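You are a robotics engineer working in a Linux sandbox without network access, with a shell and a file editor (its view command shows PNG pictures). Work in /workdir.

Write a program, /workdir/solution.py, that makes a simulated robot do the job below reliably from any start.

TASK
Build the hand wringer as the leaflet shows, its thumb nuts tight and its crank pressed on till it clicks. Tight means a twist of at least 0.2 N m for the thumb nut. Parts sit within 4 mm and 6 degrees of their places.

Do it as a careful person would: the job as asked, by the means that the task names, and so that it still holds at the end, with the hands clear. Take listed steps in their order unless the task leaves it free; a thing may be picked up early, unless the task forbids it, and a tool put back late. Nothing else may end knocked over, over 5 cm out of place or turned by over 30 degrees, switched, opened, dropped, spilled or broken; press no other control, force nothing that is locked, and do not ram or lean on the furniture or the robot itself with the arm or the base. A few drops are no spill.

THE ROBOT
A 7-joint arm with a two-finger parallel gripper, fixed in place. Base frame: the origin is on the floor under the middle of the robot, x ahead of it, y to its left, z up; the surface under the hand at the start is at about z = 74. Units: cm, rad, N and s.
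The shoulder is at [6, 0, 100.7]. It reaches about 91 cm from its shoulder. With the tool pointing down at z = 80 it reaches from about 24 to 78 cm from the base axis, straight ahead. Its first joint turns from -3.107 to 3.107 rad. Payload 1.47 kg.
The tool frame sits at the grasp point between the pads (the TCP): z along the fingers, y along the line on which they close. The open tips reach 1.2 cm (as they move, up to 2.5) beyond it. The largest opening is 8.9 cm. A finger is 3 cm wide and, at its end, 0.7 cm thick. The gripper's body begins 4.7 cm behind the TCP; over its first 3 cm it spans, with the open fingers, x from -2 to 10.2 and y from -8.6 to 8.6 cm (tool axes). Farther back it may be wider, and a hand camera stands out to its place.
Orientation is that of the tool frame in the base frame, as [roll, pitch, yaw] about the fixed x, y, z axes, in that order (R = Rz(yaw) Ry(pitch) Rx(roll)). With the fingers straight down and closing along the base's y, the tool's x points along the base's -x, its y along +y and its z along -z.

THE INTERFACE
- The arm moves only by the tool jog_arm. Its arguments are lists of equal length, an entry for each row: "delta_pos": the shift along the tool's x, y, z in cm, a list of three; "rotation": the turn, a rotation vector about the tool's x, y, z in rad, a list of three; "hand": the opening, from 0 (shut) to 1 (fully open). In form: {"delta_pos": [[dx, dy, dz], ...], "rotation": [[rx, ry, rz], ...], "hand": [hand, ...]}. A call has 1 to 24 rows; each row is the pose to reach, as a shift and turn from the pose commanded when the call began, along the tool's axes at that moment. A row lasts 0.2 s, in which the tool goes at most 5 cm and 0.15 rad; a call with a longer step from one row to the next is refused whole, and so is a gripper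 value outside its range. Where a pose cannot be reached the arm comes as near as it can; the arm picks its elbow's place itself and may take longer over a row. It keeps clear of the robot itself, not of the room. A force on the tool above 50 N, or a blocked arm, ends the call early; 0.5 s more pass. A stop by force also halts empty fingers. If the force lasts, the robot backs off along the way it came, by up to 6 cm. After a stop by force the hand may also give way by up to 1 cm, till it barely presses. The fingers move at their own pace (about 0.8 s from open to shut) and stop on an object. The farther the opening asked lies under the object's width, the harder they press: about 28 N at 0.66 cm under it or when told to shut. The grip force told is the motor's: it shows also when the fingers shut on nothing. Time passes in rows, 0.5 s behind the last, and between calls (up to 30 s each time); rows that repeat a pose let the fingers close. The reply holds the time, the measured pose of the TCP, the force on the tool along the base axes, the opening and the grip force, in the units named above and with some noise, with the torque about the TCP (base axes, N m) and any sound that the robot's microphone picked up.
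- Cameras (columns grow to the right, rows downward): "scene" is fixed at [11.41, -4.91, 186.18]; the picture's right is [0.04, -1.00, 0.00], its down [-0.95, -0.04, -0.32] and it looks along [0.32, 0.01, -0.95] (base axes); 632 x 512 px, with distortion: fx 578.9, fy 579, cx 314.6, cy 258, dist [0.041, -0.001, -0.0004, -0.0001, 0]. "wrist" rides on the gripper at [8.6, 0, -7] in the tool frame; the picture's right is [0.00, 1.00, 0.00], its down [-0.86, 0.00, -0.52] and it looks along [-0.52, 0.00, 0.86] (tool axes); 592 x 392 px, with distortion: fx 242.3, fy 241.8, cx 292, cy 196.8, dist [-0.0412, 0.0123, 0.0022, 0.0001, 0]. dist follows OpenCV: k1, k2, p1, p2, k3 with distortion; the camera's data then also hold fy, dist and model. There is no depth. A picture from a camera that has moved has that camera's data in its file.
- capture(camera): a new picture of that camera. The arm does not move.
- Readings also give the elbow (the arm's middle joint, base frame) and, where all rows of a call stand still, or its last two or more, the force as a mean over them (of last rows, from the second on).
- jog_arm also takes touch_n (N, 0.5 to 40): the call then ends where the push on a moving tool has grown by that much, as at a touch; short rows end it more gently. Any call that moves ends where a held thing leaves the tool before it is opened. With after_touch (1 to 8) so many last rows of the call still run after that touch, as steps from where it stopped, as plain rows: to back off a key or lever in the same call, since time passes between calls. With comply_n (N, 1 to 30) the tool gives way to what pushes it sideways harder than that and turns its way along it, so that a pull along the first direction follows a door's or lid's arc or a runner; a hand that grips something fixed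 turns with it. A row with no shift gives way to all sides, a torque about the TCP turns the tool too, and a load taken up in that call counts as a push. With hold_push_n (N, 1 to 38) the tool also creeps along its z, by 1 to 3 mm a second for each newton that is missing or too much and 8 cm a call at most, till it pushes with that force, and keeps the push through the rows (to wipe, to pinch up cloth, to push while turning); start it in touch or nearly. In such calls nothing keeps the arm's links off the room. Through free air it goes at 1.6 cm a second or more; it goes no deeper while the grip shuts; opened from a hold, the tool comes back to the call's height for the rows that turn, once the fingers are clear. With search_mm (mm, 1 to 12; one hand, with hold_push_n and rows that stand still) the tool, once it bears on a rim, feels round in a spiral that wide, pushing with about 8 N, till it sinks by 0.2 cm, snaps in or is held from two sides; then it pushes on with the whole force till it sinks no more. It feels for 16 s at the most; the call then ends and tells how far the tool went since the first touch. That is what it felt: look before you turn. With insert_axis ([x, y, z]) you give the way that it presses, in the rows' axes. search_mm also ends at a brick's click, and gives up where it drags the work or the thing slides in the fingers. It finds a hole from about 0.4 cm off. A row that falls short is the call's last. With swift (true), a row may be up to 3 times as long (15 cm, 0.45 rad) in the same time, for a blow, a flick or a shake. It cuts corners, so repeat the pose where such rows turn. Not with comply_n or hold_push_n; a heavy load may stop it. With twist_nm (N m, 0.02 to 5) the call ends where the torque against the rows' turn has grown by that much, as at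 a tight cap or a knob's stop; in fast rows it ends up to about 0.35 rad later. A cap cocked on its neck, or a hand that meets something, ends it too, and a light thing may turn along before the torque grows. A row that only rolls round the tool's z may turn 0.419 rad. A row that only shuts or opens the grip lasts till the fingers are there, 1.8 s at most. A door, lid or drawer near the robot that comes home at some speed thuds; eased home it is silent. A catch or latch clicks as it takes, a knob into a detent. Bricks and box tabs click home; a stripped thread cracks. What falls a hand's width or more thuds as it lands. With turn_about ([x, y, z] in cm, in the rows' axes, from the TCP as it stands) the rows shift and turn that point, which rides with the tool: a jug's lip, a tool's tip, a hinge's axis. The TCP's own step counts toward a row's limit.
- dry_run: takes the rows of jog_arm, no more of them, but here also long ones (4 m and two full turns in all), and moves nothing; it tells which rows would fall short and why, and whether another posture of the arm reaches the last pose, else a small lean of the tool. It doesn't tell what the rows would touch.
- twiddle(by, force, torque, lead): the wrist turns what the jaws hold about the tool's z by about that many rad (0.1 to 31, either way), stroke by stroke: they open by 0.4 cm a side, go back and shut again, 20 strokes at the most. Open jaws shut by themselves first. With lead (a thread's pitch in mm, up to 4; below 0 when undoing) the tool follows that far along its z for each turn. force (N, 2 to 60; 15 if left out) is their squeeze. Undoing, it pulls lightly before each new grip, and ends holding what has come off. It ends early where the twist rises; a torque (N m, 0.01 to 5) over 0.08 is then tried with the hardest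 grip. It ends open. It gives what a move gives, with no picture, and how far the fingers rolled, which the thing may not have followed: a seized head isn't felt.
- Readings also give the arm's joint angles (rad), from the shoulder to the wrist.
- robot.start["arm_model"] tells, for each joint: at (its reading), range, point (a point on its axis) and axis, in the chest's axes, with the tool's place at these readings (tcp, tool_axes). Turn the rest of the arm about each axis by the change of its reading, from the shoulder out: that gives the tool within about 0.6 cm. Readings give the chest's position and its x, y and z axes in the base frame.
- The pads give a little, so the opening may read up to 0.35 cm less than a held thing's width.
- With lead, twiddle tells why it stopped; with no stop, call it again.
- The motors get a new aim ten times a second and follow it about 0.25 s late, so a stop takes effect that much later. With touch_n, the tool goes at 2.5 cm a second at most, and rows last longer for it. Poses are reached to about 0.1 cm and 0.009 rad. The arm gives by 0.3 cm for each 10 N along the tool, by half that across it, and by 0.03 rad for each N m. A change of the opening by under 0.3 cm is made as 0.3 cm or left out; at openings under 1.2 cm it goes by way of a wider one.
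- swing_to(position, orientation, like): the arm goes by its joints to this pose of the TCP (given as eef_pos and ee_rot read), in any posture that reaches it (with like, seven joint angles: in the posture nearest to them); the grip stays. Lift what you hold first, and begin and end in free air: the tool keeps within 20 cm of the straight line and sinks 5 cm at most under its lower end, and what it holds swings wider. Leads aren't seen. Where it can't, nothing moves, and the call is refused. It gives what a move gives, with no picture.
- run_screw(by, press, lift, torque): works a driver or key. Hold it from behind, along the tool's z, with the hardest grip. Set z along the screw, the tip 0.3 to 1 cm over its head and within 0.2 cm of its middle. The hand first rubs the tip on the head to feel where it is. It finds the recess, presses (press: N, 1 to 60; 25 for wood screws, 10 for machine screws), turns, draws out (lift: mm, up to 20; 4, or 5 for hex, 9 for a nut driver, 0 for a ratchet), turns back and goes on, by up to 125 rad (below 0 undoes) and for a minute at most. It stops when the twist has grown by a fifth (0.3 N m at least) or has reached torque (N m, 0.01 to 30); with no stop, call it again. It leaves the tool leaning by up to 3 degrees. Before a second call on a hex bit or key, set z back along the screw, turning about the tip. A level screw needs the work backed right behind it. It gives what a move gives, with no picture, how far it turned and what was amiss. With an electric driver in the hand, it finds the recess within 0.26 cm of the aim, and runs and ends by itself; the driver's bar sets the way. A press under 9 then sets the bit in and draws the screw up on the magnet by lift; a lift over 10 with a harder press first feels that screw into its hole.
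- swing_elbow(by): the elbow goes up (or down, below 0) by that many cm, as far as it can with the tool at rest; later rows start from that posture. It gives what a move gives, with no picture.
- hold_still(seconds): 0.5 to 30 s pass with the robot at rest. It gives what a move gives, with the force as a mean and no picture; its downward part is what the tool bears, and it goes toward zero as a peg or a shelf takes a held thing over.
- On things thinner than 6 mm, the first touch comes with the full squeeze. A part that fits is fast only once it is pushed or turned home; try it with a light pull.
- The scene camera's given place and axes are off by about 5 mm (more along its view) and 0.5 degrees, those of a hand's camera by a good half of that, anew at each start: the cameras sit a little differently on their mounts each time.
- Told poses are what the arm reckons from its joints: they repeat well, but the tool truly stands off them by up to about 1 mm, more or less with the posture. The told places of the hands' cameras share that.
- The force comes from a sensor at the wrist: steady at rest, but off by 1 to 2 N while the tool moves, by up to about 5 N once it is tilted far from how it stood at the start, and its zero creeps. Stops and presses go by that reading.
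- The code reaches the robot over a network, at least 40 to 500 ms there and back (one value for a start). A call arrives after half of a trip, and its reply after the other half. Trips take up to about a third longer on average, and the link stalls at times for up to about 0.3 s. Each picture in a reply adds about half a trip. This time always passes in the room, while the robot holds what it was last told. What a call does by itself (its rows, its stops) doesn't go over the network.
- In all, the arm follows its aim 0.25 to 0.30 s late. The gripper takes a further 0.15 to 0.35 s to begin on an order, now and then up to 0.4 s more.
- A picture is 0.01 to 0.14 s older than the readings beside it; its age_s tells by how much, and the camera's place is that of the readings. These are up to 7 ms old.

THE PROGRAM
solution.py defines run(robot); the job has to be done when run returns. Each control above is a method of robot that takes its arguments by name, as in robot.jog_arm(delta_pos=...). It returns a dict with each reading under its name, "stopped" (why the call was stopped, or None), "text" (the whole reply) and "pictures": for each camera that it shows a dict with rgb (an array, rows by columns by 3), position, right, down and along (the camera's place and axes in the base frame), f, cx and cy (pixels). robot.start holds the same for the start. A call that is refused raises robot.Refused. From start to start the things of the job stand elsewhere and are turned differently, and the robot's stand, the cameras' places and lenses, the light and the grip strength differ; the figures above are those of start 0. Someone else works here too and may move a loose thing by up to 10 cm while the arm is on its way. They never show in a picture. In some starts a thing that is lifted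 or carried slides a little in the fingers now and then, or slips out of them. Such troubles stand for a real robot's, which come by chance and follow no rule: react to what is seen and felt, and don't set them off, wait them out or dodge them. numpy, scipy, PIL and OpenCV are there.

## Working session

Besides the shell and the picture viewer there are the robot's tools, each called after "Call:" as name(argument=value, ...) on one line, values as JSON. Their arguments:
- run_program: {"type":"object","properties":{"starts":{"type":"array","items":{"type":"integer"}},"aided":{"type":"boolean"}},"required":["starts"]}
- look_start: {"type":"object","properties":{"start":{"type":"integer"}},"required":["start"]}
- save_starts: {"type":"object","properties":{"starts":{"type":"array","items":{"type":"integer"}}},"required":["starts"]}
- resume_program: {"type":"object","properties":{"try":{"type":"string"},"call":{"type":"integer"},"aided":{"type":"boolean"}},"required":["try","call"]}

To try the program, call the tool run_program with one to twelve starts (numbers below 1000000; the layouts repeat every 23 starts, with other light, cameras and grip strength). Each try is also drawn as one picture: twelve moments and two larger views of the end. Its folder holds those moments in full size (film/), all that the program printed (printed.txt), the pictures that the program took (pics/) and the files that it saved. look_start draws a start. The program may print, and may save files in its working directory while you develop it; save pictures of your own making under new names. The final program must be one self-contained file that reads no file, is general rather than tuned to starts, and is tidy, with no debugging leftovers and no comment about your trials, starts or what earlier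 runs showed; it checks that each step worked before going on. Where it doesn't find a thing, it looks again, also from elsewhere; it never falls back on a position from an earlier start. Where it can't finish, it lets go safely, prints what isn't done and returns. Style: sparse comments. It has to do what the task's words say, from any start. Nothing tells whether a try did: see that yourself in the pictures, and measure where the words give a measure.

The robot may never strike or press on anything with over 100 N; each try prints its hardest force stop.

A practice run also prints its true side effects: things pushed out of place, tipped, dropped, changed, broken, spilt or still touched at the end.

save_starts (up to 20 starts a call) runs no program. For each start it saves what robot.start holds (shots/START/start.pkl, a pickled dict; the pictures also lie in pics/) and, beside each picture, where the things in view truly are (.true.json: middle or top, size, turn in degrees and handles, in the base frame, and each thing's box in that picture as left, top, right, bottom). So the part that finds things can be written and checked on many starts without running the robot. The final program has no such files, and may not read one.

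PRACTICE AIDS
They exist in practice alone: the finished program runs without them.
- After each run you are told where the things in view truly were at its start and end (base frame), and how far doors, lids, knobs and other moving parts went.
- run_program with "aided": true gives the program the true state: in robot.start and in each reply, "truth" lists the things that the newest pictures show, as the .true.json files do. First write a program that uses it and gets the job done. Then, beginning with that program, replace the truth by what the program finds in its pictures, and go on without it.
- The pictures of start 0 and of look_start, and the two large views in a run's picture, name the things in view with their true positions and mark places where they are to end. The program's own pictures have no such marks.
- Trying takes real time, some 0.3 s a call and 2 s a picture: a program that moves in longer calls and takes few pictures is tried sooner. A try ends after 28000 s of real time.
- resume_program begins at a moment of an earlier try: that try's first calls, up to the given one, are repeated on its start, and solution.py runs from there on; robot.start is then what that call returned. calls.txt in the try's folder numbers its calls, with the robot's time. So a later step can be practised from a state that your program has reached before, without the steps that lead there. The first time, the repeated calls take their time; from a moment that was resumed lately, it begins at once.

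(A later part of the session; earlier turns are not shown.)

Call:
run_program(starts=[55212,59813,64414,69015,73616,78217,82818,87419,92020,96621,101222,920004])

```text
start 55212: the program ran to its end; ended at 2138 s after 745 calls; force stops 0; side effects: none; picture: runs/042_start55212/film.png
truly, at the start (base frame, cm): wringer bed middle [39.4, 46.8, 82.5], turned -132.0 degrees; drip pan middle [13.4, 74.7, 75.7], turned 47.0 degrees; pedestal block middle [48.6, 22.1, 77.4], turned 43.0 degrees; wooden block middle [65.1, 7.7, 76.6], turned -5.0 degrees; pressure block middle [56.4, 29.9, 76.7], turned 43.0 degrees; pedestal block middle [57.4, 13.3, 77.4], turned 47.0 degrees; wooden block middle [61.3, 17.2, 76.9], turned 47.0 degrees; pressure block middle [65.2, 19.2, 76.7], turned 47.0 degrees; drive roller middle [23.5, 65.6, 76.9], turned -43.0 degrees; idle roller middle [18.2, 70.2, 76.9], turned -43.0 degrees; wringer bridge middle [7.5, 80.2, 76.2], turned 47.0 degrees; pressure spring middle [51.9, 12.5, 74.7], turned 140.0 degrees; pressure spring middle [57.9, 22.9, 76.1], turned 138.0 degrees; pressure spring middle [66.1, 29.9, 76.1], turned -56.0 degrees; pressure spring middle [81.1, 23.1, 75.2], turned -7.0 degrees; thumb nut middle [42.1, 27.8, 74.8], turned 173.0 degrees
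truly, at the end (base frame, cm): wringer bed middle [39.4, 46.8, 82.5], turned -132.0 degrees; drip pan middle [39.4, 46.8, 76.9], turned 48.0 degrees; pedestal block middle [31.8, 38.1, 78.6], turned -131.0 degrees; wooden block middle [47.1, 55.4, 83.1], turned -132.0 degrees; pressure block middle [47.1, 55.4, 87.0], turned -131.0 degrees; pedestal block middle [47.1, 55.4, 78.6], turned -132.0 degrees; wooden block middle [31.7, 38.1, 83.1], turned -132.0 degrees; pressure block middle [31.8, 38.1, 87.0], turned -131.0 degrees; drive roller middle [38.5, 45.6, 81.1], turned 138.0 degrees; idle roller middle [39.5, 46.8, 85.2], turned -42.0 degrees; wringer bridge middle [39.4, 46.8, 90.7], turned 48.0 degrees; pressure spring middle [34.0, 36.2, 88.2], turned 92.0 degrees; pressure spring middle [49.2, 53.4, 88.2], turned 114.0 degrees; thumb nut middle [44.8, 57.4, 91.0], turned -117.0 degrees; thumb nut middle [49.3, 53.4, 91.0], turned -124.0 degrees; thumb nut middle [34.0, 36.2, 91.0], turned -33.0 degrees

start 59813: the program ran to its end; ended at 1893 s after 637 calls; force stops 0; side effects: none; picture: runs/042_start59813/film.png
truly, at the start (base frame, cm): wringer bed middle [38.3, 40.7, 82.5], turned -107.0 degrees; drip pan middle [12.4, 68.7, 75.7], turned 44.0 degrees; pedestal block middle [48.6, 15.0, 77.4], turned 43.0 degrees; wooden block middle [52.5, 18.9, 76.9], turned 43.0 degrees; pressure block middle [56.4, 22.8, 76.7], turned 43.0 degrees; pedestal block middle [57.4, 6.2, 77.4], turned 47.0 degrees; wooden block middle [61.3, 10.1, 76.9], turned 47.0 degrees; pressure block middle [65.2, 14.0, 76.7], turned 47.0 degrees; drive roller middle [22.0, 59.0, 76.9], turned -46.0 degrees; idle roller middle [17.0, 63.9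, 76.9], turned -46.0 degrees; wringer bridge middle [6.8, 74.4, 76.2], turned 44.0 degrees; pressure spring middle [59.1, 32.5, 76.1], turned 141.0 degrees; pressure spring middle [64.8, 21.4, 76.1], turned 121.0 degrees; pressure spring middle [76.4, 23.5, 76.1], turned 25.0 degrees; pressure spring middle [77.3, 13.2, 75.2], turned -108.0 degrees; thumb nut middle [44.6, 23.9, 74.8], turned -171.0 degrees
truly, at the end (base frame, cm): wringer bed middle [38.3, 40.7, 82.5], turned -107.0 degrees; drip pan middle [38.3, 40.7, 76.9], turned 72.0 degrees; pedestal block middle [34.8, 29.8, 78.6], turned 73.0 degrees; wooden block middle [41.8, 51.8, 83.1], turned 73.0 degrees; pressure block middle [41.7, 51.8, 87.0], turned 73.0 degrees; pedestal block middle [41.8, 51.8, 78.6], turned 73.0 degrees; wooden block middle [34.9, 29.7, 83.1], turned 73.0 degrees; pressure block middle [34.9, 29.7, 87.0], turned 73.0 degrees; drive roller middle [38.8, 42.3, 81.1], turned -17.0 degrees; idle roller middle [38.3, 40.8, 85.2], turned -17.0 degrees; wringer bridge middle [38.4, 40.8, 90.7], turned 73.0 degrees; pressure spring middle [44.6, 50.9, 88.2], turned 175.0 degrees; pressure spring middle [32.0, 30.6, 88.2], turned 89.0 degrees; pressure spring middle [38.9, 52.6, 88.2], turned 140.0 degrees; pressure spring middle [37.7, 28.9, 88.2], turned -53.0 degrees; thumb nut middle [37.7, 28.9, 91.0], turned -111.0 degrees

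start 64414: the program ran to its end; ended at 2093 s after 716 calls; force stops 0; side effects: none; picture: runs/042_start64414/film.png
truly, at the start (base frame, cm): wringer bed middle [40.8, 45.1, 82.5], turned -130.0 degrees; drip pan middle [15.9, 70.8, 75.7], turned 45.0 degrees; pedestal block middle [52.2, 18.5, 77.4], turned 43.0 degrees; wooden block middle [56.1, 22.4, 76.9], turned 43.0 degrees; pressure block middle [60.0, 26.3, 76.7], turned 43.0 degrees; pedestal block middle [61.0, 9.8, 77.4], turned 47.0 degrees; wooden block middle [63.3, 15.8, 76.9], turned -112.0 degrees; pressure block middle [68.7, 17.5, 76.7], turned 47.0 degrees; idle roller middle [20.6, 66.2, 76.9], turned -45.0 degrees; wringer bridge middle [10.2, 76.4, 76.2], turned 45.0 degrees; pressure spring middle [56.4, 33.5, 75.2], turned -166.0 degrees; pressure spring middle [72.7, 23.6, 76.1], turned 134.0 degrees; pressure spring middle [70.6, 21.2, 76.1], turned -33.0 degrees; pressure spring middle [77.9, 13.8, 75.2], turned 163.0 degrees; thumb nut middle [60.3, 39.8, 74.8], turned -100.0 degrees; thumb nut middle [69.7, 31.8, 75.7], turned -45.0 degrees
truly, at the end (base frame, cm): wringer bed middle [40.8, 45.1, 82.5], turned -130.0 degrees; drip pan middle [40.7, 45.2, 76.9], turned 50.0 degrees; pedestal block middle [48.2, 53.9, 78.6], turned -130.0 degrees; wooden block middle [33.3, 36.3, 83.1], turned -130.0 degrees; pressure block middle [48.3, 53.9, 87.0], turned -130.0 degrees; pedestal block middle [33.3, 36.4, 78.6], turned -130.0 degrees; wooden block middle [48.2, 53.9, 83.1], turned 50.0 degrees; pressure block middle [33.2, 36.3, 87.0], turned -130.0 degrees; drive roller middle [39.8, 44.0, 81.1], turned 140.0 degrees; idle roller middle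 [40.8, 45.1, 85.2], turned -41.0 degrees; wringer bridge middle [40.7, 45.2, 90.7], turned 50.0 degrees; pressure spring middle [35.5, 34.5, 88.2], turned 17.0 degrees; pressure spring middle [31.1, 38.3, 88.2], turned -56.0 degrees; pressure spring middle [50.5, 52.0, 88.2], turned 15.0 degrees; thumb nut middle [35.6, 34.4, 91.0], turned 151.0 degrees; thumb nut middle [45.9, 55.8, 91.0], turned -43.0 degrees

start 69015: the program ran to its end; ended at 2249 s after 760 calls; force stops 0; side effects: none; picture: runs/042_start69015/film.png
truly, at the start (base frame, cm): wringer bed middle [47.5, -0.4, 82.5], turned 0.0 degrees; drip pan middle [46.8, 38.9, 75.7], turned -4.0 degrees; pedestal block middle [32.8, -26.3, 77.4], turned -138.0 degrees; wooden block middle [40.5, -23.8, 76.9], turned -2.0 degrees; pressure block middle [47.9, -46.7, 75.8], turned 83.0 degrees; pedestal block middle [35.0, -36.2, 77.4], turned 2.0 degrees; wooden block middle [40.5, -36.2, 76.9], turned 2.0 degrees; pressure block middle [46.0, -36.2, 76.7], turned 2.0 degrees; drive roller middle [46.1, 25.3, 76.9], turned -94.0 degrees; idle roller middle [46.4, 32.3, 76.9], turned -94.0 degrees; wringer bridge middle [47.3, 46.8, 76.2], turned -4.0 degrees; pressure spring middle [45.6, -22.7, 76.1], turned 165.0 degrees; pressure spring middle [54.8, -27.5, 76.1], turned 173.0 degrees; pressure spring middle [58.2, -37.5, 76.1], turned 130.0 degrees; pressure spring middle [57.1, -45.8, 75.2], turned -155.0 degrees; thumb nut middle [53.8, -14.5, 74.8], turned 154.0 degrees
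truly, at the end (base frame, cm): wringer bed middle [47.5, -0.4, 82.5], turned 0.0 degrees; drip pan middle [47.6, -0.4, 76.9], turned 0.0 degrees; pedestal block middle [59.1, -0.5, 78.6], turned 0.0 degrees; wooden block middle [35.9, -0.4, 83.1], turned 0.0 degrees; pressure block middle [59.1, -0.4, 87.0], turned -180.0 degrees; pedestal block middle [35.9, -0.5, 78.6], turned -180.0 degrees; wooden block middle [59.1, -0.4, 83.1], turned -180.0 degrees; pressure block middle [35.9, -0.4, 87.0], turned -180.0 degrees; drive roller middle [45.7, -0.4, 81.1], turned 90.0 degrees; idle roller middle [47.5, -0.4, 85.2], turned -90.0 degrees; wringer bridge middle [47.5, -0.4, 90.7], turned 0.0 degrees; pressure spring middle [36.0, 2.6, 88.2], turned -69.0 degrees; pressure spring middle [36.0, -3.4, 88.2], turned 52.0 degrees; pressure spring middle [58.9, -3.4, 88.2], turned 29.0 degrees; pressure spring middle [59.0, 2.6, 88.2], turned -150.0 degrees; thumb nut middle [59.0, -3.4, 91.0], turned -162.0 degrees

start 73616: the program ran to its end; ended at 1769 s after 632 calls; force stops 0; side effects: none; picture: runs/042_start73616/film.png
truly, at the start (base frame, cm): wringer bed middle [34.9, 44.3, 82.5], turned 79.0 degrees; drip pan middle [11.0, 70.1, 75.7], turned 46.0 degrees; pedestal block middle [45.1, 18.5, 77.4], turned 43.0 degrees; wooden block middle [49.0, 22.4, 76.9], turned 43.0 degrees; pressure block middle [74.8, 18.0, 76.4], turned -118.0 degrees; pedestal block middle [53.9, 9.8, 77.4], turned 47.0 degrees; wooden block middle [57.8, 13.7, 76.9], turned 47.0 degrees; pressure block middle [61.7, 17.5, 76.7], turned 47.0 degrees; drive roller middle [20.9, 60.6, 76.9], turned -44.0 degrees; idle roller middle [15.8, 65.4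, 76.9], turned -44.0 degrees; wringer bridge middle [5.3, 75.7, 76.2], turned 46.0 degrees; pressure spring middle [46.5, 10.3, 75.2], turned -7.0 degrees; pressure spring middle [57.7, 22.5, 76.1], turned 36.0 degrees; pressure spring middle [66.1, 27.1, 76.1], turned 164.0 degrees; pressure spring middle [71.9, 13.2, 75.2], turned 78.0 degrees; thumb nut middle [38.7, 23.9, 74.8], turned 13.0 degrees
truly, at the end (base frame, cm): wringer bed middle [34.9, 44.3, 82.5], turned 79.0 degrees; drip pan middle [35.0, 44.3, 76.9], turned 78.0 degrees; pedestal block middle [32.7, 33.0, 78.6], turned -102.0 degrees; wooden block middle [37.3, 55.6, 83.1], turned 79.0 degrees; pressure block middle [37.3, 55.6, 87.0], turned 78.0 degrees; pedestal block middle [37.2, 55.6, 78.6], turned 79.0 degrees; wooden block middle [32.7, 32.9, 83.1], turned 79.0 degrees; pressure block middle [32.6, 32.9, 87.0], turned 78.0 degrees; drive roller middle [35.3, 45.9, 81.1], turned -12.0 degrees; idle roller middle [35.0, 44.3, 85.2], turned -12.0 degrees; wringer bridge middle [35.0, 44.3, 90.7], turned 79.0 degrees; pressure spring middle [35.6, 32.4, 88.2], turned 103.0 degrees; pressure spring middle [29.8, 33.6, 88.2], turned 9.0 degrees; pressure spring middle [34.3, 56.1, 88.2], turned -177.0 degrees; pressure spring middle [40.2, 55.0, 88.2], turned 5.0 degrees; thumb nut middle [35.6, 32.4, 91.0], turned 65.0 degrees

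start 78217: the program ran to its end; ended at 1135 s after 616 calls; force stops 0; side effects: none; picture: runs/042_start78217/film.png
truly, at the start (base frame, cm): wringer bed middle [37.2, 37.9, 82.5], turned 56.0 degrees; drip pan middle [9.6, 63.6, 75.7], turned 42.0 degrees; pedestal block middle [45.1, 11.5, 77.4], turned 43.0 degrees; wooden block middle [49.0, 15.3, 76.9], turned 43.0 degrees; pressure block middle [52.9, 19.2, 76.7], turned 43.0 degrees; pedestal block middle [53.9, 2.7, 77.4], turned 47.0 degrees; wooden block middle [57.8, 6.6, 76.9], turned 47.0 degrees; pressure block middle [61.7, 10.5, 76.7], turned 47.0 degrees; drive roller middle [18.7, 53.5, 76.9], turned -48.0 degrees; idle roller middle [14.0, 58.7, 76.9], turned -48.0 degrees; wringer bridge middle [4.3, 69.6, 76.2], turned 42.0 degrees; pressure spring middle [43.4, 18.7, 76.1], turned 52.0 degrees; pressure spring middle [58.9, 21.0, 76.1], turned -45.0 degrees; pressure spring middle [63.0, 16.9, 76.1], turned -45.0 degrees; pressure spring middle [78.6, 14.8, 74.7], turned -121.0 degrees; thumb nut middle [55.1, 28.6, 75.7], turned -84.0 degrees
truly, at the end (base frame, cm): wringer bed middle [37.2, 37.9, 82.5], turned 56.0 degrees; drip pan middle [37.2, 38.0, 76.9], turned 56.0 degrees; pedestal block middle [43.6, 47.5, 78.6], turned -124.0 degrees; wooden block middle [30.7, 28.4, 83.1], turned -123.0 degrees; pressure block middle [43.5, 47.5, 87.0], turned 56.0 degrees; pedestal block middle [30.7, 28.4, 78.6], turned -124.0 degrees; wooden block middle [43.5, 47.5, 83.1], turned -124.0 degrees; pressure block middle [30.8, 28.3, 87.0], turned 56.0 degrees; drive roller middle [36.3, 36.7, 81.1], turned 146.0 degrees; idle roller middle [37.1, 37.9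, 85.2], turned -34.0 degrees; wringer bridge middle [37.1, 38.0, 90.7], turned 56.0 degrees; pressure spring middle [33.3, 26.7, 88.2], turned 41.0 degrees; pressure spring middle [46.1, 45.8, 88.2], turned -79.0 degrees; thumb nut middle [55.1, 28.6, 75.7], turned -84.0 degrees; thumb nut middle [62.7, 24.7, 75.7], turned -45.0 degrees; thumb nut middle [66.8, 20.6, 75.7], turned -45.0 degrees
Not done (the bridge is nowhere to be seen): bridge, thumb nut, thumb nut, thumb nut, thumb nut, crank

start 82818: the program ran to its end; ended at 1816 s after 621 calls; force stops 0; side effects: none; picture: runs/042_start82818/film.png
truly, at the start (base frame, cm): wringer bed middle [49.5, 0.4, 82.5], turned 111.0 degrees; drip pan middle [49.0, 37.5, 75.7], turned 0.0 degrees; pedestal block middle [35.0, -23.8, 77.4], turned -2.0 degrees; wooden block middle [52.9, -47.0, 76.0], turned -134.0 degrees; pressure block middle [46.0, -23.8, 76.7], turned -2.0 degrees; pedestal block middle [35.0, -36.2, 77.4], turned 2.0 degrees; wooden block middle [40.5, -36.2, 76.9], turned 2.0 degrees; pressure block middle [46.0, -36.2, 76.7], turned 2.0 degrees; drive roller middle [49.2, 23.9, 76.9], turned -90.0 degrees; idle roller middle [49.0, 30.9, 76.9], turned -90.0 degrees; wringer bridge middle [49.0, 45.5, 76.2], turned 0.0 degrees; pressure spring middle [30.3, -30.6, 75.2], turned -99.0 degrees; pressure spring middle [51.5, -26.8, 76.1], turned -90.0 degrees; pressure spring middle [51.5, -32.6, 76.1], turned -90.0 degrees; pressure spring middle [41.9, -25.0, 76.1], turned 161.0 degrees; thumb nut middle [33.0, -15.4, 74.8], turned 68.0 degrees
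truly, at the end (base frame, cm): wringer bed middle [49.5, 0.4, 82.5], turned 111.0 degrees; drip pan middle [49.6, 0.5, 76.9], turned -69.0 degrees; pedestal block middle [45.3, 11.1, 78.6], turned 112.0 degrees; wooden block middle [45.3, 11.2, 83.1], turned -68.0 degrees; pressure block middle [53.8, -10.3, 87.0], turned -69.0 degrees; pedestal block middle [53.7, -10.2, 78.6], turned 112.0 degrees; wooden block middle [53.8, -10.3, 83.1], turned 112.0 degrees; pressure block middle [45.3, 11.1, 87.0], turned 112.0 degrees; drive roller middle [50.1, -1.0, 81.1], turned -158.0 degrees; idle roller middle [49.5, 0.5, 85.2], turned -158.0 degrees; wringer bridge middle [49.6, 0.4, 90.7], turned -68.0 degrees; pressure spring middle [42.6, 10.0, 88.2], turned -90.0 degrees; pressure spring middle [56.6, -9.2, 88.2], turned -25.0 degrees; pressure spring middle [48.2, 12.2, 88.2], turned -24.0 degrees; pressure spring middle [51.0, -11.4, 88.2], turned -147.0 degrees; thumb nut middle [50.9, -11.4, 91.0], turned 54.0 degrees

start 87419: the program ran to its end; ended at 1901 s after 646 calls; force stops 0; side effects: none; picture: runs/042_start87419/film.png
truly, at the start (base frame, cm): wringer bed middle [29.1, 49.9, 82.5], turned -119.0 degrees; drip pan middle [8.7, 73.8, 75.7], turned 45.0 degrees; pedestal block middle [41.6, 22.1, 77.4], turned 43.0 degrees; wooden block middle [45.5, 26.0, 76.9], turned 43.0 degrees; pressure block middle [49.4, 29.8, 76.7], turned 43.0 degrees; pedestal block middle [50.3, 13.3, 77.4], turned 47.0 degrees; wooden block middle [54.2, 17.2, 76.9], turned 47.0 degrees; pressure block middle [58.1, 21.1, 76.7], turned 47.0 degrees; drive roller middle [18.3, 64.3, 76.9], turned -45.0 degrees; idle roller middle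 [13.3, 69.1, 76.9], turned -45.0 degrees; wringer bridge middle [3.1, 79.5, 76.2], turned 45.0 degrees; pressure spring middle [50.0, 43.1, 75.2], turned 169.0 degrees; pressure spring middle [69.1, 31.3, 76.1], turned -6.0 degrees; pressure spring middle [60.9, 25.1, 76.1], turned 102.0 degrees; pressure spring middle [54.4, 32.3, 76.1], turned -36.0 degrees; thumb nut middle [39.4, 32.0, 74.8], turned -48.0 degrees
truly, at the end (base frame, cm): wringer bed middle [29.1, 49.9, 82.5], turned -119.0 degrees; drip pan middle [29.1, 49.9, 76.9], turned 61.0 degrees; pedestal block middle [34.7, 60.0, 78.6], turned -120.0 degrees; wooden block middle [23.4, 39.8, 83.1], turned -119.0 degrees; pressure block middle [34.7, 60.0, 87.0], turned -119.0 degrees; pedestal block middle [23.5, 39.9, 78.6], turned -120.0 degrees; wooden block middle [34.7, 60.0, 83.1], turned -119.0 degrees; pressure block middle [23.4, 39.9, 87.0], turned -119.0 degrees; drive roller middle [28.3, 48.5, 81.1], turned 151.0 degrees; idle roller middle [29.1, 50.0, 85.2], turned -29.0 degrees; wringer bridge middle [29.0, 50.0, 90.7], turned 61.0 degrees; pressure spring middle [32.1, 61.4, 88.2], turned -127.0 degrees; thumb nut middle [32.0, 61.4, 91.0], turned -138.0 degrees; thumb nut middle [20.9, 41.3, 91.0], turned -22.0 degrees; thumb nut middle [37.3, 58.5, 91.0], turned 8.0 degrees; thumb nut middle [26.1, 38.4, 91.0], turned -101.0 degrees

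start 92020: the program ran to its end; ended at 1996 s after 694 calls; force stops 0; side effects: none; picture: runs/042_start92020/film.png
truly, at the start (base frame, cm): wringer bed middle [40.5, 38.9, 82.5], turned 18.0 degrees; drip pan middle [16.3, 63.7, 75.7], turned 48.0 degrees; pedestal block middle [78.4, 5.2, 76.5], turned -80.0 degrees; wooden block middle [50.4, 10.3, 76.9], turned 60.0 degrees; pressure block middle [60.0, 19.2, 76.7], turned 43.0 degrees; pedestal block middle [61.0, 2.7, 77.4], turned 47.0 degrees; wooden block middle [64.8, 6.6, 76.9], turned 47.0 degrees; pressure block middle [68.7, 10.5, 76.7], turned 47.0 degrees; drive roller middle [26.6, 54.8, 76.9], turned -42.0 degrees; idle roller middle [21.3, 59.3, 76.9], turned -42.0 degrees; wringer bridge middle [10.3, 69.0, 76.2], turned 48.0 degrees; pressure spring middle [54.9, 17.5, 76.1], turned 63.0 degrees; pressure spring middle [72.1, 12.1, 76.1], turned -109.0 degrees; pressure spring middle [80.0, 22.1, 76.1], turned -80.0 degrees; pressure spring middle [77.6, 11.9, 76.1], turned -136.0 degrees; thumb nut middle [57.2, 29.4, 74.8], turned 49.0 degrees
truly, at the end (base frame, cm): wringer bed middle [40.5, 38.9, 82.5], turned 18.0 degrees; drip pan middle [40.6, 39.0, 76.9], turned 18.0 degrees; pedestal block middle [51.5, 42.6, 78.6], turned 18.0 degrees; wooden block middle [51.5, 42.6, 83.1], turned -162.0 degrees; pressure block middle [51.5, 42.6, 87.0], turned -162.0 degrees; pedestal block middle [29.6, 35.3, 78.6], turned -162.0 degrees; wooden block middle [29.5, 35.3, 83.1], turned -162.0 degrees; pressure block middle [29.6, 35.3, 87.0], turned 18.0 degrees; drive roller middle [39.1, 38.5, 81.1], turned 108.0 degrees; idle roller middle [40.5,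 38.9, 85.2], turned -72.0 degrees; wringer bridge middle [40.5, 38.9, 90.7], turned 18.0 degrees; pressure spring middle [52.4, 39.7, 88.2], turned 81.0 degrees; pressure spring middle [28.7, 38.2, 88.2], turned 150.0 degrees; pressure spring middle [50.5, 45.4, 88.2], turned -1.0 degrees; pressure spring middle [30.6, 32.5, 88.2], turned -43.0 degrees; thumb nut middle [50.5, 45.4, 91.0], turned 89.0 degrees

start 96621: the program ran to its end; ended at 1659 s after 612 calls; force stops 0; side effects: none; picture: runs/042_start96621/film.png
truly, at the start (base frame, cm): wringer bed middle [38.1, 38.1, 82.5], turned -134.0 degrees; drip pan middle [14.9, 67.2, 75.7], turned 43.0 degrees; pedestal block middle [48.6, 15.0, 77.4], turned 43.0 degrees; wooden block middle [53.5, 16.9, 76.9], turned -147.0 degrees; pressure block middle [56.4, 22.8, 76.7], turned 43.0 degrees; pedestal block middle [74.6, 21.2, 77.4], turned 155.0 degrees; wooden block middle [61.3, 10.1, 76.9], turned 47.0 degrees; pressure block middle [65.2, 14.0, 76.7], turned 47.0 degrees; idle roller middle [19.4, 62.3, 76.9], turned -47.0 degrees; wringer bridge middle [9.5, 73.1, 76.2], turned 43.0 degrees; pressure spring middle [54.9, 1.8, 75.2], turned 176.0 degrees; pressure spring middle [68.5, 16.3, 76.1], turned -87.0 degrees; pressure spring middle [63.4, 25.8, 76.1], turned 88.0 degrees; pressure spring middle [75.2, 10.5, 75.2], turned 90.0 degrees; thumb nut middle [52.6, 32.1, 74.8], turned 142.0 degrees; thumb nut middle [66.2, 28.3, 75.7], turned -45.0 degrees
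truly, at the end (base frame, cm): wringer bed middle [38.1, 38.1, 82.5], turned -134.0 degrees; drip pan middle [38.1, 38.3, 76.9], turned 46.0 degrees; pedestal block middle [30.2, 29.8, 78.6], turned -134.0 degrees; wooden block middle [30.2, 29.8, 83.1], turned 46.0 degrees; pressure block middle [30.1, 29.8, 87.0], turned -134.0 degrees; pedestal block middle [46.1, 46.5, 78.6], turned 46.0 degrees; wooden block middle [46.1, 46.5, 83.1], turned -134.0 degrees; pressure block middle [46.1, 46.5, 87.0], turned -134.0 degrees; drive roller middle [37.0, 37.0, 81.1], turned 136.0 degrees; idle roller middle [38.1, 38.2, 85.2], turned -44.0 degrees; wringer bridge middle [38.1, 38.3, 90.7], turned 46.0 degrees; pressure spring middle [32.3, 27.8, 88.2], turned -89.0 degrees; pressure spring middle [48.2, 44.4, 88.2], turned 32.0 degrees; thumb nut middle [32.3, 27.8, 91.0], turned 38.0 degrees; thumb nut middle [43.9, 48.5, 91.0], turned -82.0 degrees; thumb nut middle [48.2, 44.4, 91.0], turned 9.0 degrees
Not done (the thumb nut cannot be gripped): thumb nut, crank

start 101222: the program ran to its end; ended at 785 s after 325 calls; force stops 0; side effects: none; picture: runs/042_start101222/film.png
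truly, at the start (base frame, cm): wringer bed middle [33.7, 37.7, 82.5], turned -179.0 degrees; drip pan middle [9.0, 64.9, 75.7], turned 44.0 degrees; pedestal block middle [45.1, 11.5, 77.4], turned 43.0 degrees; wooden block middle [49.0, 15.4, 76.9], turned 43.0 degrees; pressure block middle [52.9, 19.2, 76.7], turned 43.0 degrees; pedestal block middle [53.9, 2.7, 77.4], turned 47.0 degrees; wooden block middle [56.4, 5.6, 76.9], turned 44.0 degrees; pressure block middle [61.7, 10.5, 76.7], turned 47.0 degrees; drive roller middle [18.6, 55.3, 76.9], turned -46.0 degrees; idle roller middle [13.6, 60.2, 76.9], turned -46.0 degrees; wringer bridge middle [3.4, 70.6, 76.2], turned 44.0 degrees; pressure spring middle [43.7, 22.8, 75.2], turned 179.0 degrees; pressure spring middle [59.6, 17.8, 76.1], turned 109.0 degrees; pressure spring middle [73.0, 20.6, 76.1], turned 127.0 degrees; pressure spring middle [70.2, 4.1, 75.2], turned 24.0 degrees; thumb nut middle [52.1, 27.2, 75.7], turned 54.0 degrees
truly, at the end (base frame, cm): wringer bed middle [33.7, 37.7, 82.5], turned -179.0 degrees; drip pan middle [33.8, 37.6, 76.9], turned 1.0 degrees; pedestal block middle [46.5, 13.9, 76.0], turned -112.0 degrees; wooden block middle [49.7, 16.0, 76.9], turned 38.0 degrees; pressure block middle [52.9, 19.2, 76.7], turned 43.0 degrees; pedestal block middle [22.2, 37.5, 78.6], turned -179.0 degrees; wooden block middle [56.4, 5.6, 76.9], turned 44.0 degrees; pressure block middle [61.7, 10.5, 76.7], turned 47.0 degrees; drive roller middle [18.6, 55.3, 76.9], turned -46.0 degrees; idle roller middle [13.6, 60.2, 76.9], turned -46.0 degrees; wringer bridge middle [3.4, 70.6, 76.2], turned 44.0 degrees; pressure spring middle [43.7, 22.8, 75.2], turned 179.0 degrees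; pressure spring middle [59.6, 17.8, 76.1], turned 109.0 degrees; pressure spring middle [73.0, 20.6, 76.1], turned 127.0 degrees; pressure spring middle [70.2, 4.1, 75.2], turned 24.0 degrees; thumb nut middle [52.1, 27.2, 75.7], turned 54.0 degrees
Not done (the pedestal block has been moved): pedestal block, drive roller, wooden block, wooden block, idle roller, pressure block, pressure block, spring, spring, spring, spring, bridge, thumb nut, thumb nut, thumb nut, thumb nut, crank

start 920004: the program ran to its end; ended at 2064 s after 630 calls; force stops 0; side effects: none; picture: runs/042_start920004/film.png
truly, at the start (base frame, cm): wringer bed middle [26.9, 44.4, 82.5], turned 48.0 degrees; drip pan middle [4.6, 71.8, 75.7], turned 45.0 degrees; pedestal block middle [38.0, 18.5, 77.4], turned 43.0 degrees; wooden block middle [41.9, 22.4, 76.9], turned 43.0 degrees; pressure block middle [71.1, 19.4, 76.3], turned 28.0 degrees; pedestal block middle [46.8, 9.8, 77.4], turned 47.0 degrees; wooden block middle [50.7, 13.7, 76.9], turned 47.0 degrees; pressure block middle [54.6, 17.5, 76.7], turned 47.0 degrees; drive roller middle [14.3, 62.3, 76.9], turned -45.0 degrees; idle roller middle [9.2, 67.1, 76.9], turned -45.0 degrees; wringer bridge middle [-1.1, 77.4, 76.2], turned 45.0 degrees; pressure spring middle [30.7, 19.5, 75.2], turned -144.0 degrees; pressure spring middle [65.4, 28.2, 76.1], turned -40.0 degrees; pressure spring middle [48.2, 25.2, 76.1], turned -178.0 degrees; pressure spring middle [65.0, 18.5, 76.1], turned -179.0 degrees; thumb nut middle [48.8, 36.8, 75.7], turned 46.0 degrees
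truly, at the end (base frame, cm): wringer bed middle [26.9, 44.4, 82.5], turned 48.0 degrees; drip pan middle [26.8, 44.4, 76.9], turned 48.0 degrees; pedestal block middle [19.2, 35.8, 78.6], turned 48.0 degrees; wooden block middle [19.1, 35.8, 83.1], turned 48.0 degrees; pressure block middle [19.1, 35.8, 87.0], turned 48.0 degrees; pedestal block middle [34.6, 52.9, 78.6], turned -132.0 degrees; wooden block middle [34.6, 52.9, 83.1], turned -132.0 degrees; pressure block middle [34.6, 52.9, 87.0], turned -132.0 degrees; drive roller middle [25.8, 43.2, 81.1], turned 138.0 degrees; idle roller middle [26.9, 44.4, 85.2], turned -42.0 degrees; wringer bridge middle [26.9, 44.3, 90.7], turned 48.0 degrees; pressure spring middle [21.4, 33.9, 88.2], turned -50.0 degrees; pressure spring middle [32.3, 55.0, 88.2], turned 113.0 degrees; pressure spring middle [36.8, 50.9, 88.2], turned -102.0 degrees; pressure spring middle [17.0, 37.8, 88.2], turned -42.0 degrees; thumb nut middle [21.4, 33.8, 91.0], turned -16.0 degrees
```

```bash
cd /workdir; for s in 78217 96621 101222; do ls runs/042_start$s | head; ls runs/042_start$s/pics | wc -l; done; head -20 runs/042_start78217/calls.txt | cut -c1-200; cat tmp/wrap.py; cat tmp/rp.py
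```

```text
calls.txt
film
film.png
pics
printed.txt
solution.py
372
calls.txt
film
film.png
pics
printed.txt
solution.py
318
calls.txt
film
film.png
pics
printed.txt
solution.py
172
1 3.6 s swing_to
2 3.7 s capture
3 5.8 s swing_to
4 5.9 s capture
5 7.2 s swing_to
6 7.3 s capture
7 8.8 s swing_to
8 8.9 s capture
9 11.0 s swing_to
10 11.1 s capture
11 17.1 s swing_to
12 17.1 s capture
13 19.2 s swing_to
14 19.3 s capture
15 25.5 s swing_to
16 25.6 s capture
17 29.6 s swing_to
18 29.8 s capture
19 32.9 s swing_to
20 33.0 s capture


import pickle, time, sys, traceback
np.set_printoptions(precision=2, suppress=True, linewidth=200)
_LOG = open('log.txt', 'w'); _S = dict(depth=0, job=None, pics=0, truth=[], calls=0); _SNAPS = []
_NAMES = {'wringer bed': BED, 'drip pan': PAN, 'pedestal block': PEDESTAL, 'wooden block': WOOD, 'pressure block': PRESSURE, 'drive roller': DRIVE, 'idle roller': IDLE, 'wringer bridge': BRIDGE, 'pressure spring': SPRING, 'thumb nut': NUT}
def L(*a): print(' ' * _S['depth'] + ' '.join(str(x) for x in a), file=_LOG, flush=True)
def _short(s): return (s or '').replace('the force on the tool changed by as much as was asked', 'TOUCH').replace('stopped in row', 'row')[:170]
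def _tilt(T): return math.degrees(math.acos(np.clip(T[2, 2], -1, 1)))
def _terr(t):
    c = [(np.linalg.norm(np.array(s['centre']) - t.middle), s) for s in _S['truth'] if _NAMES.get(s['name']) is t.kind or (t.kind is CRANK and 'crank' in s['name'])]
    if not c: return ''
    d, s = min(c, key=lambda x: x[0])
    return 'terr %s tilt %.1f' % (t.middle - np.array(s['centre']), s['tilt'])
def _d(t): return '%s %s yaw %.1f tilt %.1f s%.2f %s' % (t.kind.name, t.middle, math.degrees(heading(t.T[:3, 0])), _tilt(t.T), t.score, _terr(t))
class _Rec:
    def __init__(s, r): s.r = r; s.start = r.start; s.Refused = r.Refused
    def __getattr__(s, n):
        def f(**k):
            _S['calls'] += 1
            r = getattr(s.r, n)(**k)
            if n == 'capture':
                _S['truth'] = r.get('truth', []); _S['pics'] += 1; _S['pic'] = {a: b for a, b in r['pictures'][k['camera']].items() if a != 'rgb'}
            else:
                o = {a: b for a, b in k.items() if a not in ('delta_pos', 'rotation', 'hand', 'position', 'orientation', 'like')}
                L('.%d' % _S['calls'], n[:5], len(k.get('hand', '')) or '', np.array(k['delta_pos'][-1]) if 'delta_pos' in k else '', o or '', 't%.0f' % r['time'], r['eef_pos'], 'F', r.get('mean force', r['ft_force']), r['moment'], 'w', r['grip_width'], r.get('heard', ''), _short(r['stopped']), *[(a, r[a]) for a in ('fingers rolled', 'strokes') if a in r])
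            return r
        return f
def _hook(cls, name, pre=None, post=None):
    f = getattr(cls, name)
    def g(self, *a, **k):
        t0 = time.process_time(); m = pre(self, *a, **k) if pre else None; _S['depth'] += 1
        try: r = f(self, *a, **k)
        except (Trouble, Failure) as e:
            _S['depth'] -= 1
            if not getattr(e, 'told', 0): L('!!', name, type(e).__name__, e); e.told = 1
            raise
        _S['depth'] -= 1
        if post: L(name, post(self, r, m, *a, **k), 'cpu%.0f' % (time.process_time() - t0))
        return r
    setattr(cls, name, g)
def _state(job):
    w, a, s = job.world, job.arm, job.sight
    return dict(things=[(t.kind.name, t.T, t.score, t.seat, t is a.load) for t in w.things], dropped=w.dropped, mount=s.mount.copy(), tone=s.tone, shift=s.shift, width=a.width, grasp=a.grasp, reply={k: v for k, v in a.reply.items() if k != 'pictures'}, todo=len(job.todo), holds=[(w.things.index(t), tuple(h)) for t, h in job.holds.items() if t in w.things], call=_S['calls'])
def _snap(self, r, m):
    _SNAPS.append(dict(_state(_S['job']), n=_S['pics'], pic=_S['pic'], truth=_S['truth'], by=sys._getframe(2).f_code.co_name)); return '#%d' % _S['pics']
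_hook(Sight, 'snap', None, _snap)
_hook(Sight, 'survey', None, lambda s, r, m: 'mount %s %s\n' % (s.mount[:3, 3], np.degrees(rotvec(s.mount[:3, :3]))) + '\n'.join('   ' + _d(t) for t in s.world.things))
_hook(Sight, 'look', lambda s, t: L('look at', _d(t)), lambda s, r, m, t: r and _d(r))
for _n in ('search', 'look_around', 'find_bed'): _hook(Sight, _n, lambda s, *a, _n=_n: L('>', _n, a[:1] and getattr(a[0], 'name', '')), lambda s, r, m, *a: [(t.kind.name[:4], t.middle.round(1).tolist(), round(t.score, 2)) for t in s.world.loose() if a and (t.kind is a[0] or (isinstance(a[0], list) and t.kind in a[0]))])
_judge = judge
def judge(thing, views, others):
    r = _judge(thing, views, others); _S['judged'] = (thing, r); return r
def _last(T):
    g, ok = _S['judged']; return 'seen %s s%.2f d%s a%s' % (ok, g.score, apply(g.T, g.kind.middle) - apply(T, g.kind.middle), np.degrees(rotvec(g.T[:3, :3] @ T[:3, :3].T)))
_hook(Sight, 'confirm', lambda s, t: t.T, lambda s, r, m, t: '%s %s %s' % (r, _last(m), _terr(t)))
_hook(Sight, 'check_seat', lambda s, t: t.T, lambda s, r, m, t: '%s %s %s' % (bool(r and fits(r.T, t.T)), _last(t.T), _terr(t)))
_hook(Sight, 'track_bed', lambda s, v: s.world.of(BED)[0].T, lambda s, r, m, v: '%s %s' % (r, _last(m)))
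_hook(Sight, 'check_load', lambda s, v: s.arm.grasp, lambda s, r, m, v: '%s s%.2f d%s a%s %s' % (r, s.arm.load.score, apply(inv(s.arm.grasp), s.arm.load.kind.middle) - apply(inv(m), s.arm.load.kind.middle), np.degrees(rotvec(s.arm.grasp[:3, :3].T @ m[:3, :3])), _terr(s.arm.load)))
_hook(Sight, 'memorise', lambda s: s.arm.grasp, lambda s, r, m: 'd%s a%s %s' % (apply(inv(s.arm.grasp), s.arm.load.kind.middle) - apply(inv(m), s.arm.load.kind.middle), np.degrees(rotvec(s.arm.grasp[:3, :3].T @ m[:3, :3])), _terr(s.arm.load)))
def _plan(s, p, m, t, *a, **k):
    if not p: return 'NONE'
    take, put = p; ln = lambda T: math.degrees(math.acos(np.clip(-T[2, 2], -1, 1))) * np.sign(-T[2, 0] + 1e-9)
    return '%.1f+%.1f w%.1f/%.1f/%.1f l%.0f/%.0f p%s drop %.1f' % (take.cost, put.cost, take.width, take.opening, put.opening, ln(t.T @ take.grasp), ln(put.goal @ take.grasp), apply(take.grasp, (0, 0, tip(take.width))).round(1), put.drop)
_hook(Planner, 'plan', None, _plan)
_hook(Job, 'step', lambda s, k, seat: L('STEP', k.name, seat[:3, 3], 'call', _S['calls']), lambda s, r, m, k, seat: 'done')
for _n in ('pick', 'set_down', 'mount', 'lay_aside', 'hang', 'drag', 'wiggle', 'settle_bridge', 'check_nuts'): _hook(Job, _n, lambda s, *a, _n=_n: L('>', _n))
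for _n in ('lower', 'start_thread', 'press_on'): _hook(Job, _n, lambda s, T, *a: L('> to', T[:3, 3]), lambda s, r, m, T, *a: '%s left %s' % (r, (s.arm.T - T)[:3, 3]))
_hook(Job, 'tighten', None, lambda s, r, m, n, a: '%s left %s' % (r, (s.arm.T - s.over(n, 99))[:3, 3]))
_init = Job.__init__
def _init2(self, robot): _init(self, robot); _S['job'] = self
Job.__init__ = _init2
_run = run
def run(robot):
    t0 = time.time()
    try: _run(_Rec(robot))
    except Exception: L(traceback.format_exc()); print(traceback.format_exc()[-500:])
    st = {k: v for k, v in robot.start.items() if k != 'pictures'}
    pickle.dump(dict(snaps=_SNAPS, start=st, end=_state(_S['job'])), open('data.pkl', 'wb'))
    import resource; L('END real %.0f cpu %.0f rss %d' % (time.time() - t0, time.process_time(), resource.getrusage(0).ru_maxrss // 1024))
exec(open('/workdir/tmp/dev.py').read())
class Fake:
    class Refused(Exception): pass
def rdir(n): return os.path.dirname(sorted(glob.glob('/workdir/runs/*_start%d/data.pkl'%n))[-1]) if isinstance(n,int) else '/workdir/runs/'+n
_D={}
def data(n):
    if n not in _D: _D[n]=pickle.load(open(rdir(n)+'/data.pkl','rb'))
    return _D[n]
def pics(n): return sorted(glob.glob(rdir(n)+'/pics/*.png'),key=lambda f:(int(os.path.basename(f).split('_')[0]),f))
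def snap_of(n,k): return [s for s in data(n)['snaps'] if s['n']==k][0]
def view_at(n,k,mount=None,tone=None):
    s=snap_of(n,k); e=data(n)['end']
    v=View(dict(s['pic'],rgb=cv2.imread(pics(n)[k+1])[:,:,::-1]),e['mount'].copy() if mount is None else mount,s['shift'])
    v.hide_hand(s['width']); v.colours=colour_maps(v.rgb,e['tone']); return v
def state(n,k):
    s=snap_of(n,k) if k else data(n)['end']; r=Fake(); r.start=dict(data(n)['start']); r.start.update(s['reply'])
    r.start['pictures']={c:json.load(open('%s/pics/000_%s.json'%(rdir(n),c))) for c in ('wrist','scene')}
    job=Job(r); w,a,g=job.world,job.arm,job.sight; w.dropped=s['dropped']
    for name,T,score,seat,held in s['things']:
        t=Thing(KN[name],T); t.score,t.seat=score,seat; w.things.append(t)
        if held: a.load,a.grasp=t,s['grasp']
    g.mount,g.tone,g.shift=s['mount'].copy(),s['tone'],s['shift']; job.todo=STEPS[len(STEPS)-s['todo']:]
    return job
def show(items,out='/workdir/tmp/o.png',sc=1,cols=2,lines=True):
    ims=[]
    for n,k in items:
        j=state(n,k); im=draw(view_at(n,k),j.world.things if lines else [],sc); cv2.putText(im,'%s #%d'%(n,k),(4,14),0,.5,(0,255,255),1); ims.append(im)
    grid(ims,out,cols)
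def grid(ims,out='/workdir/tmp/o.png',cols=2):
    while len(ims)%cols: ims.append(0*ims[0])
    cv2.imwrite(out,np.vstack([np.hstack(ims[i:i+cols]) for i in range(0,len(ims),cols)]))
def big(v,things,t,sc=3,size=(200,130)):
    im=cv2.resize(v.rgb[:,:,::-1].astype(np.uint8),None,fx=sc,fy=sc,interpolation=cv2.INTER_CUBIC)
    for x in ([t] if t else []):
        p,_=x.kind.edges(apply(inv(x.T),v.eye)); X=apply(x.T,p); ok=(apply(inv(v.T),X)[:,2]>2)&v.inside(v.project(X))
        for o in things: ok&=o.entry(X,v.eye-X,-.06)>1
        for u in v.project(X[ok]): cv2.circle(im,tuple(int(c) for c in (u+.5)*sc-.5),1,(255,255,0),-1)
    c=(v.project(t.middle) if t else np.array([296,200]))*sc
    return cv2.getRectSubPix(im,(size[0]*sc,size[1]*sc),tuple(map(float,c)))
```

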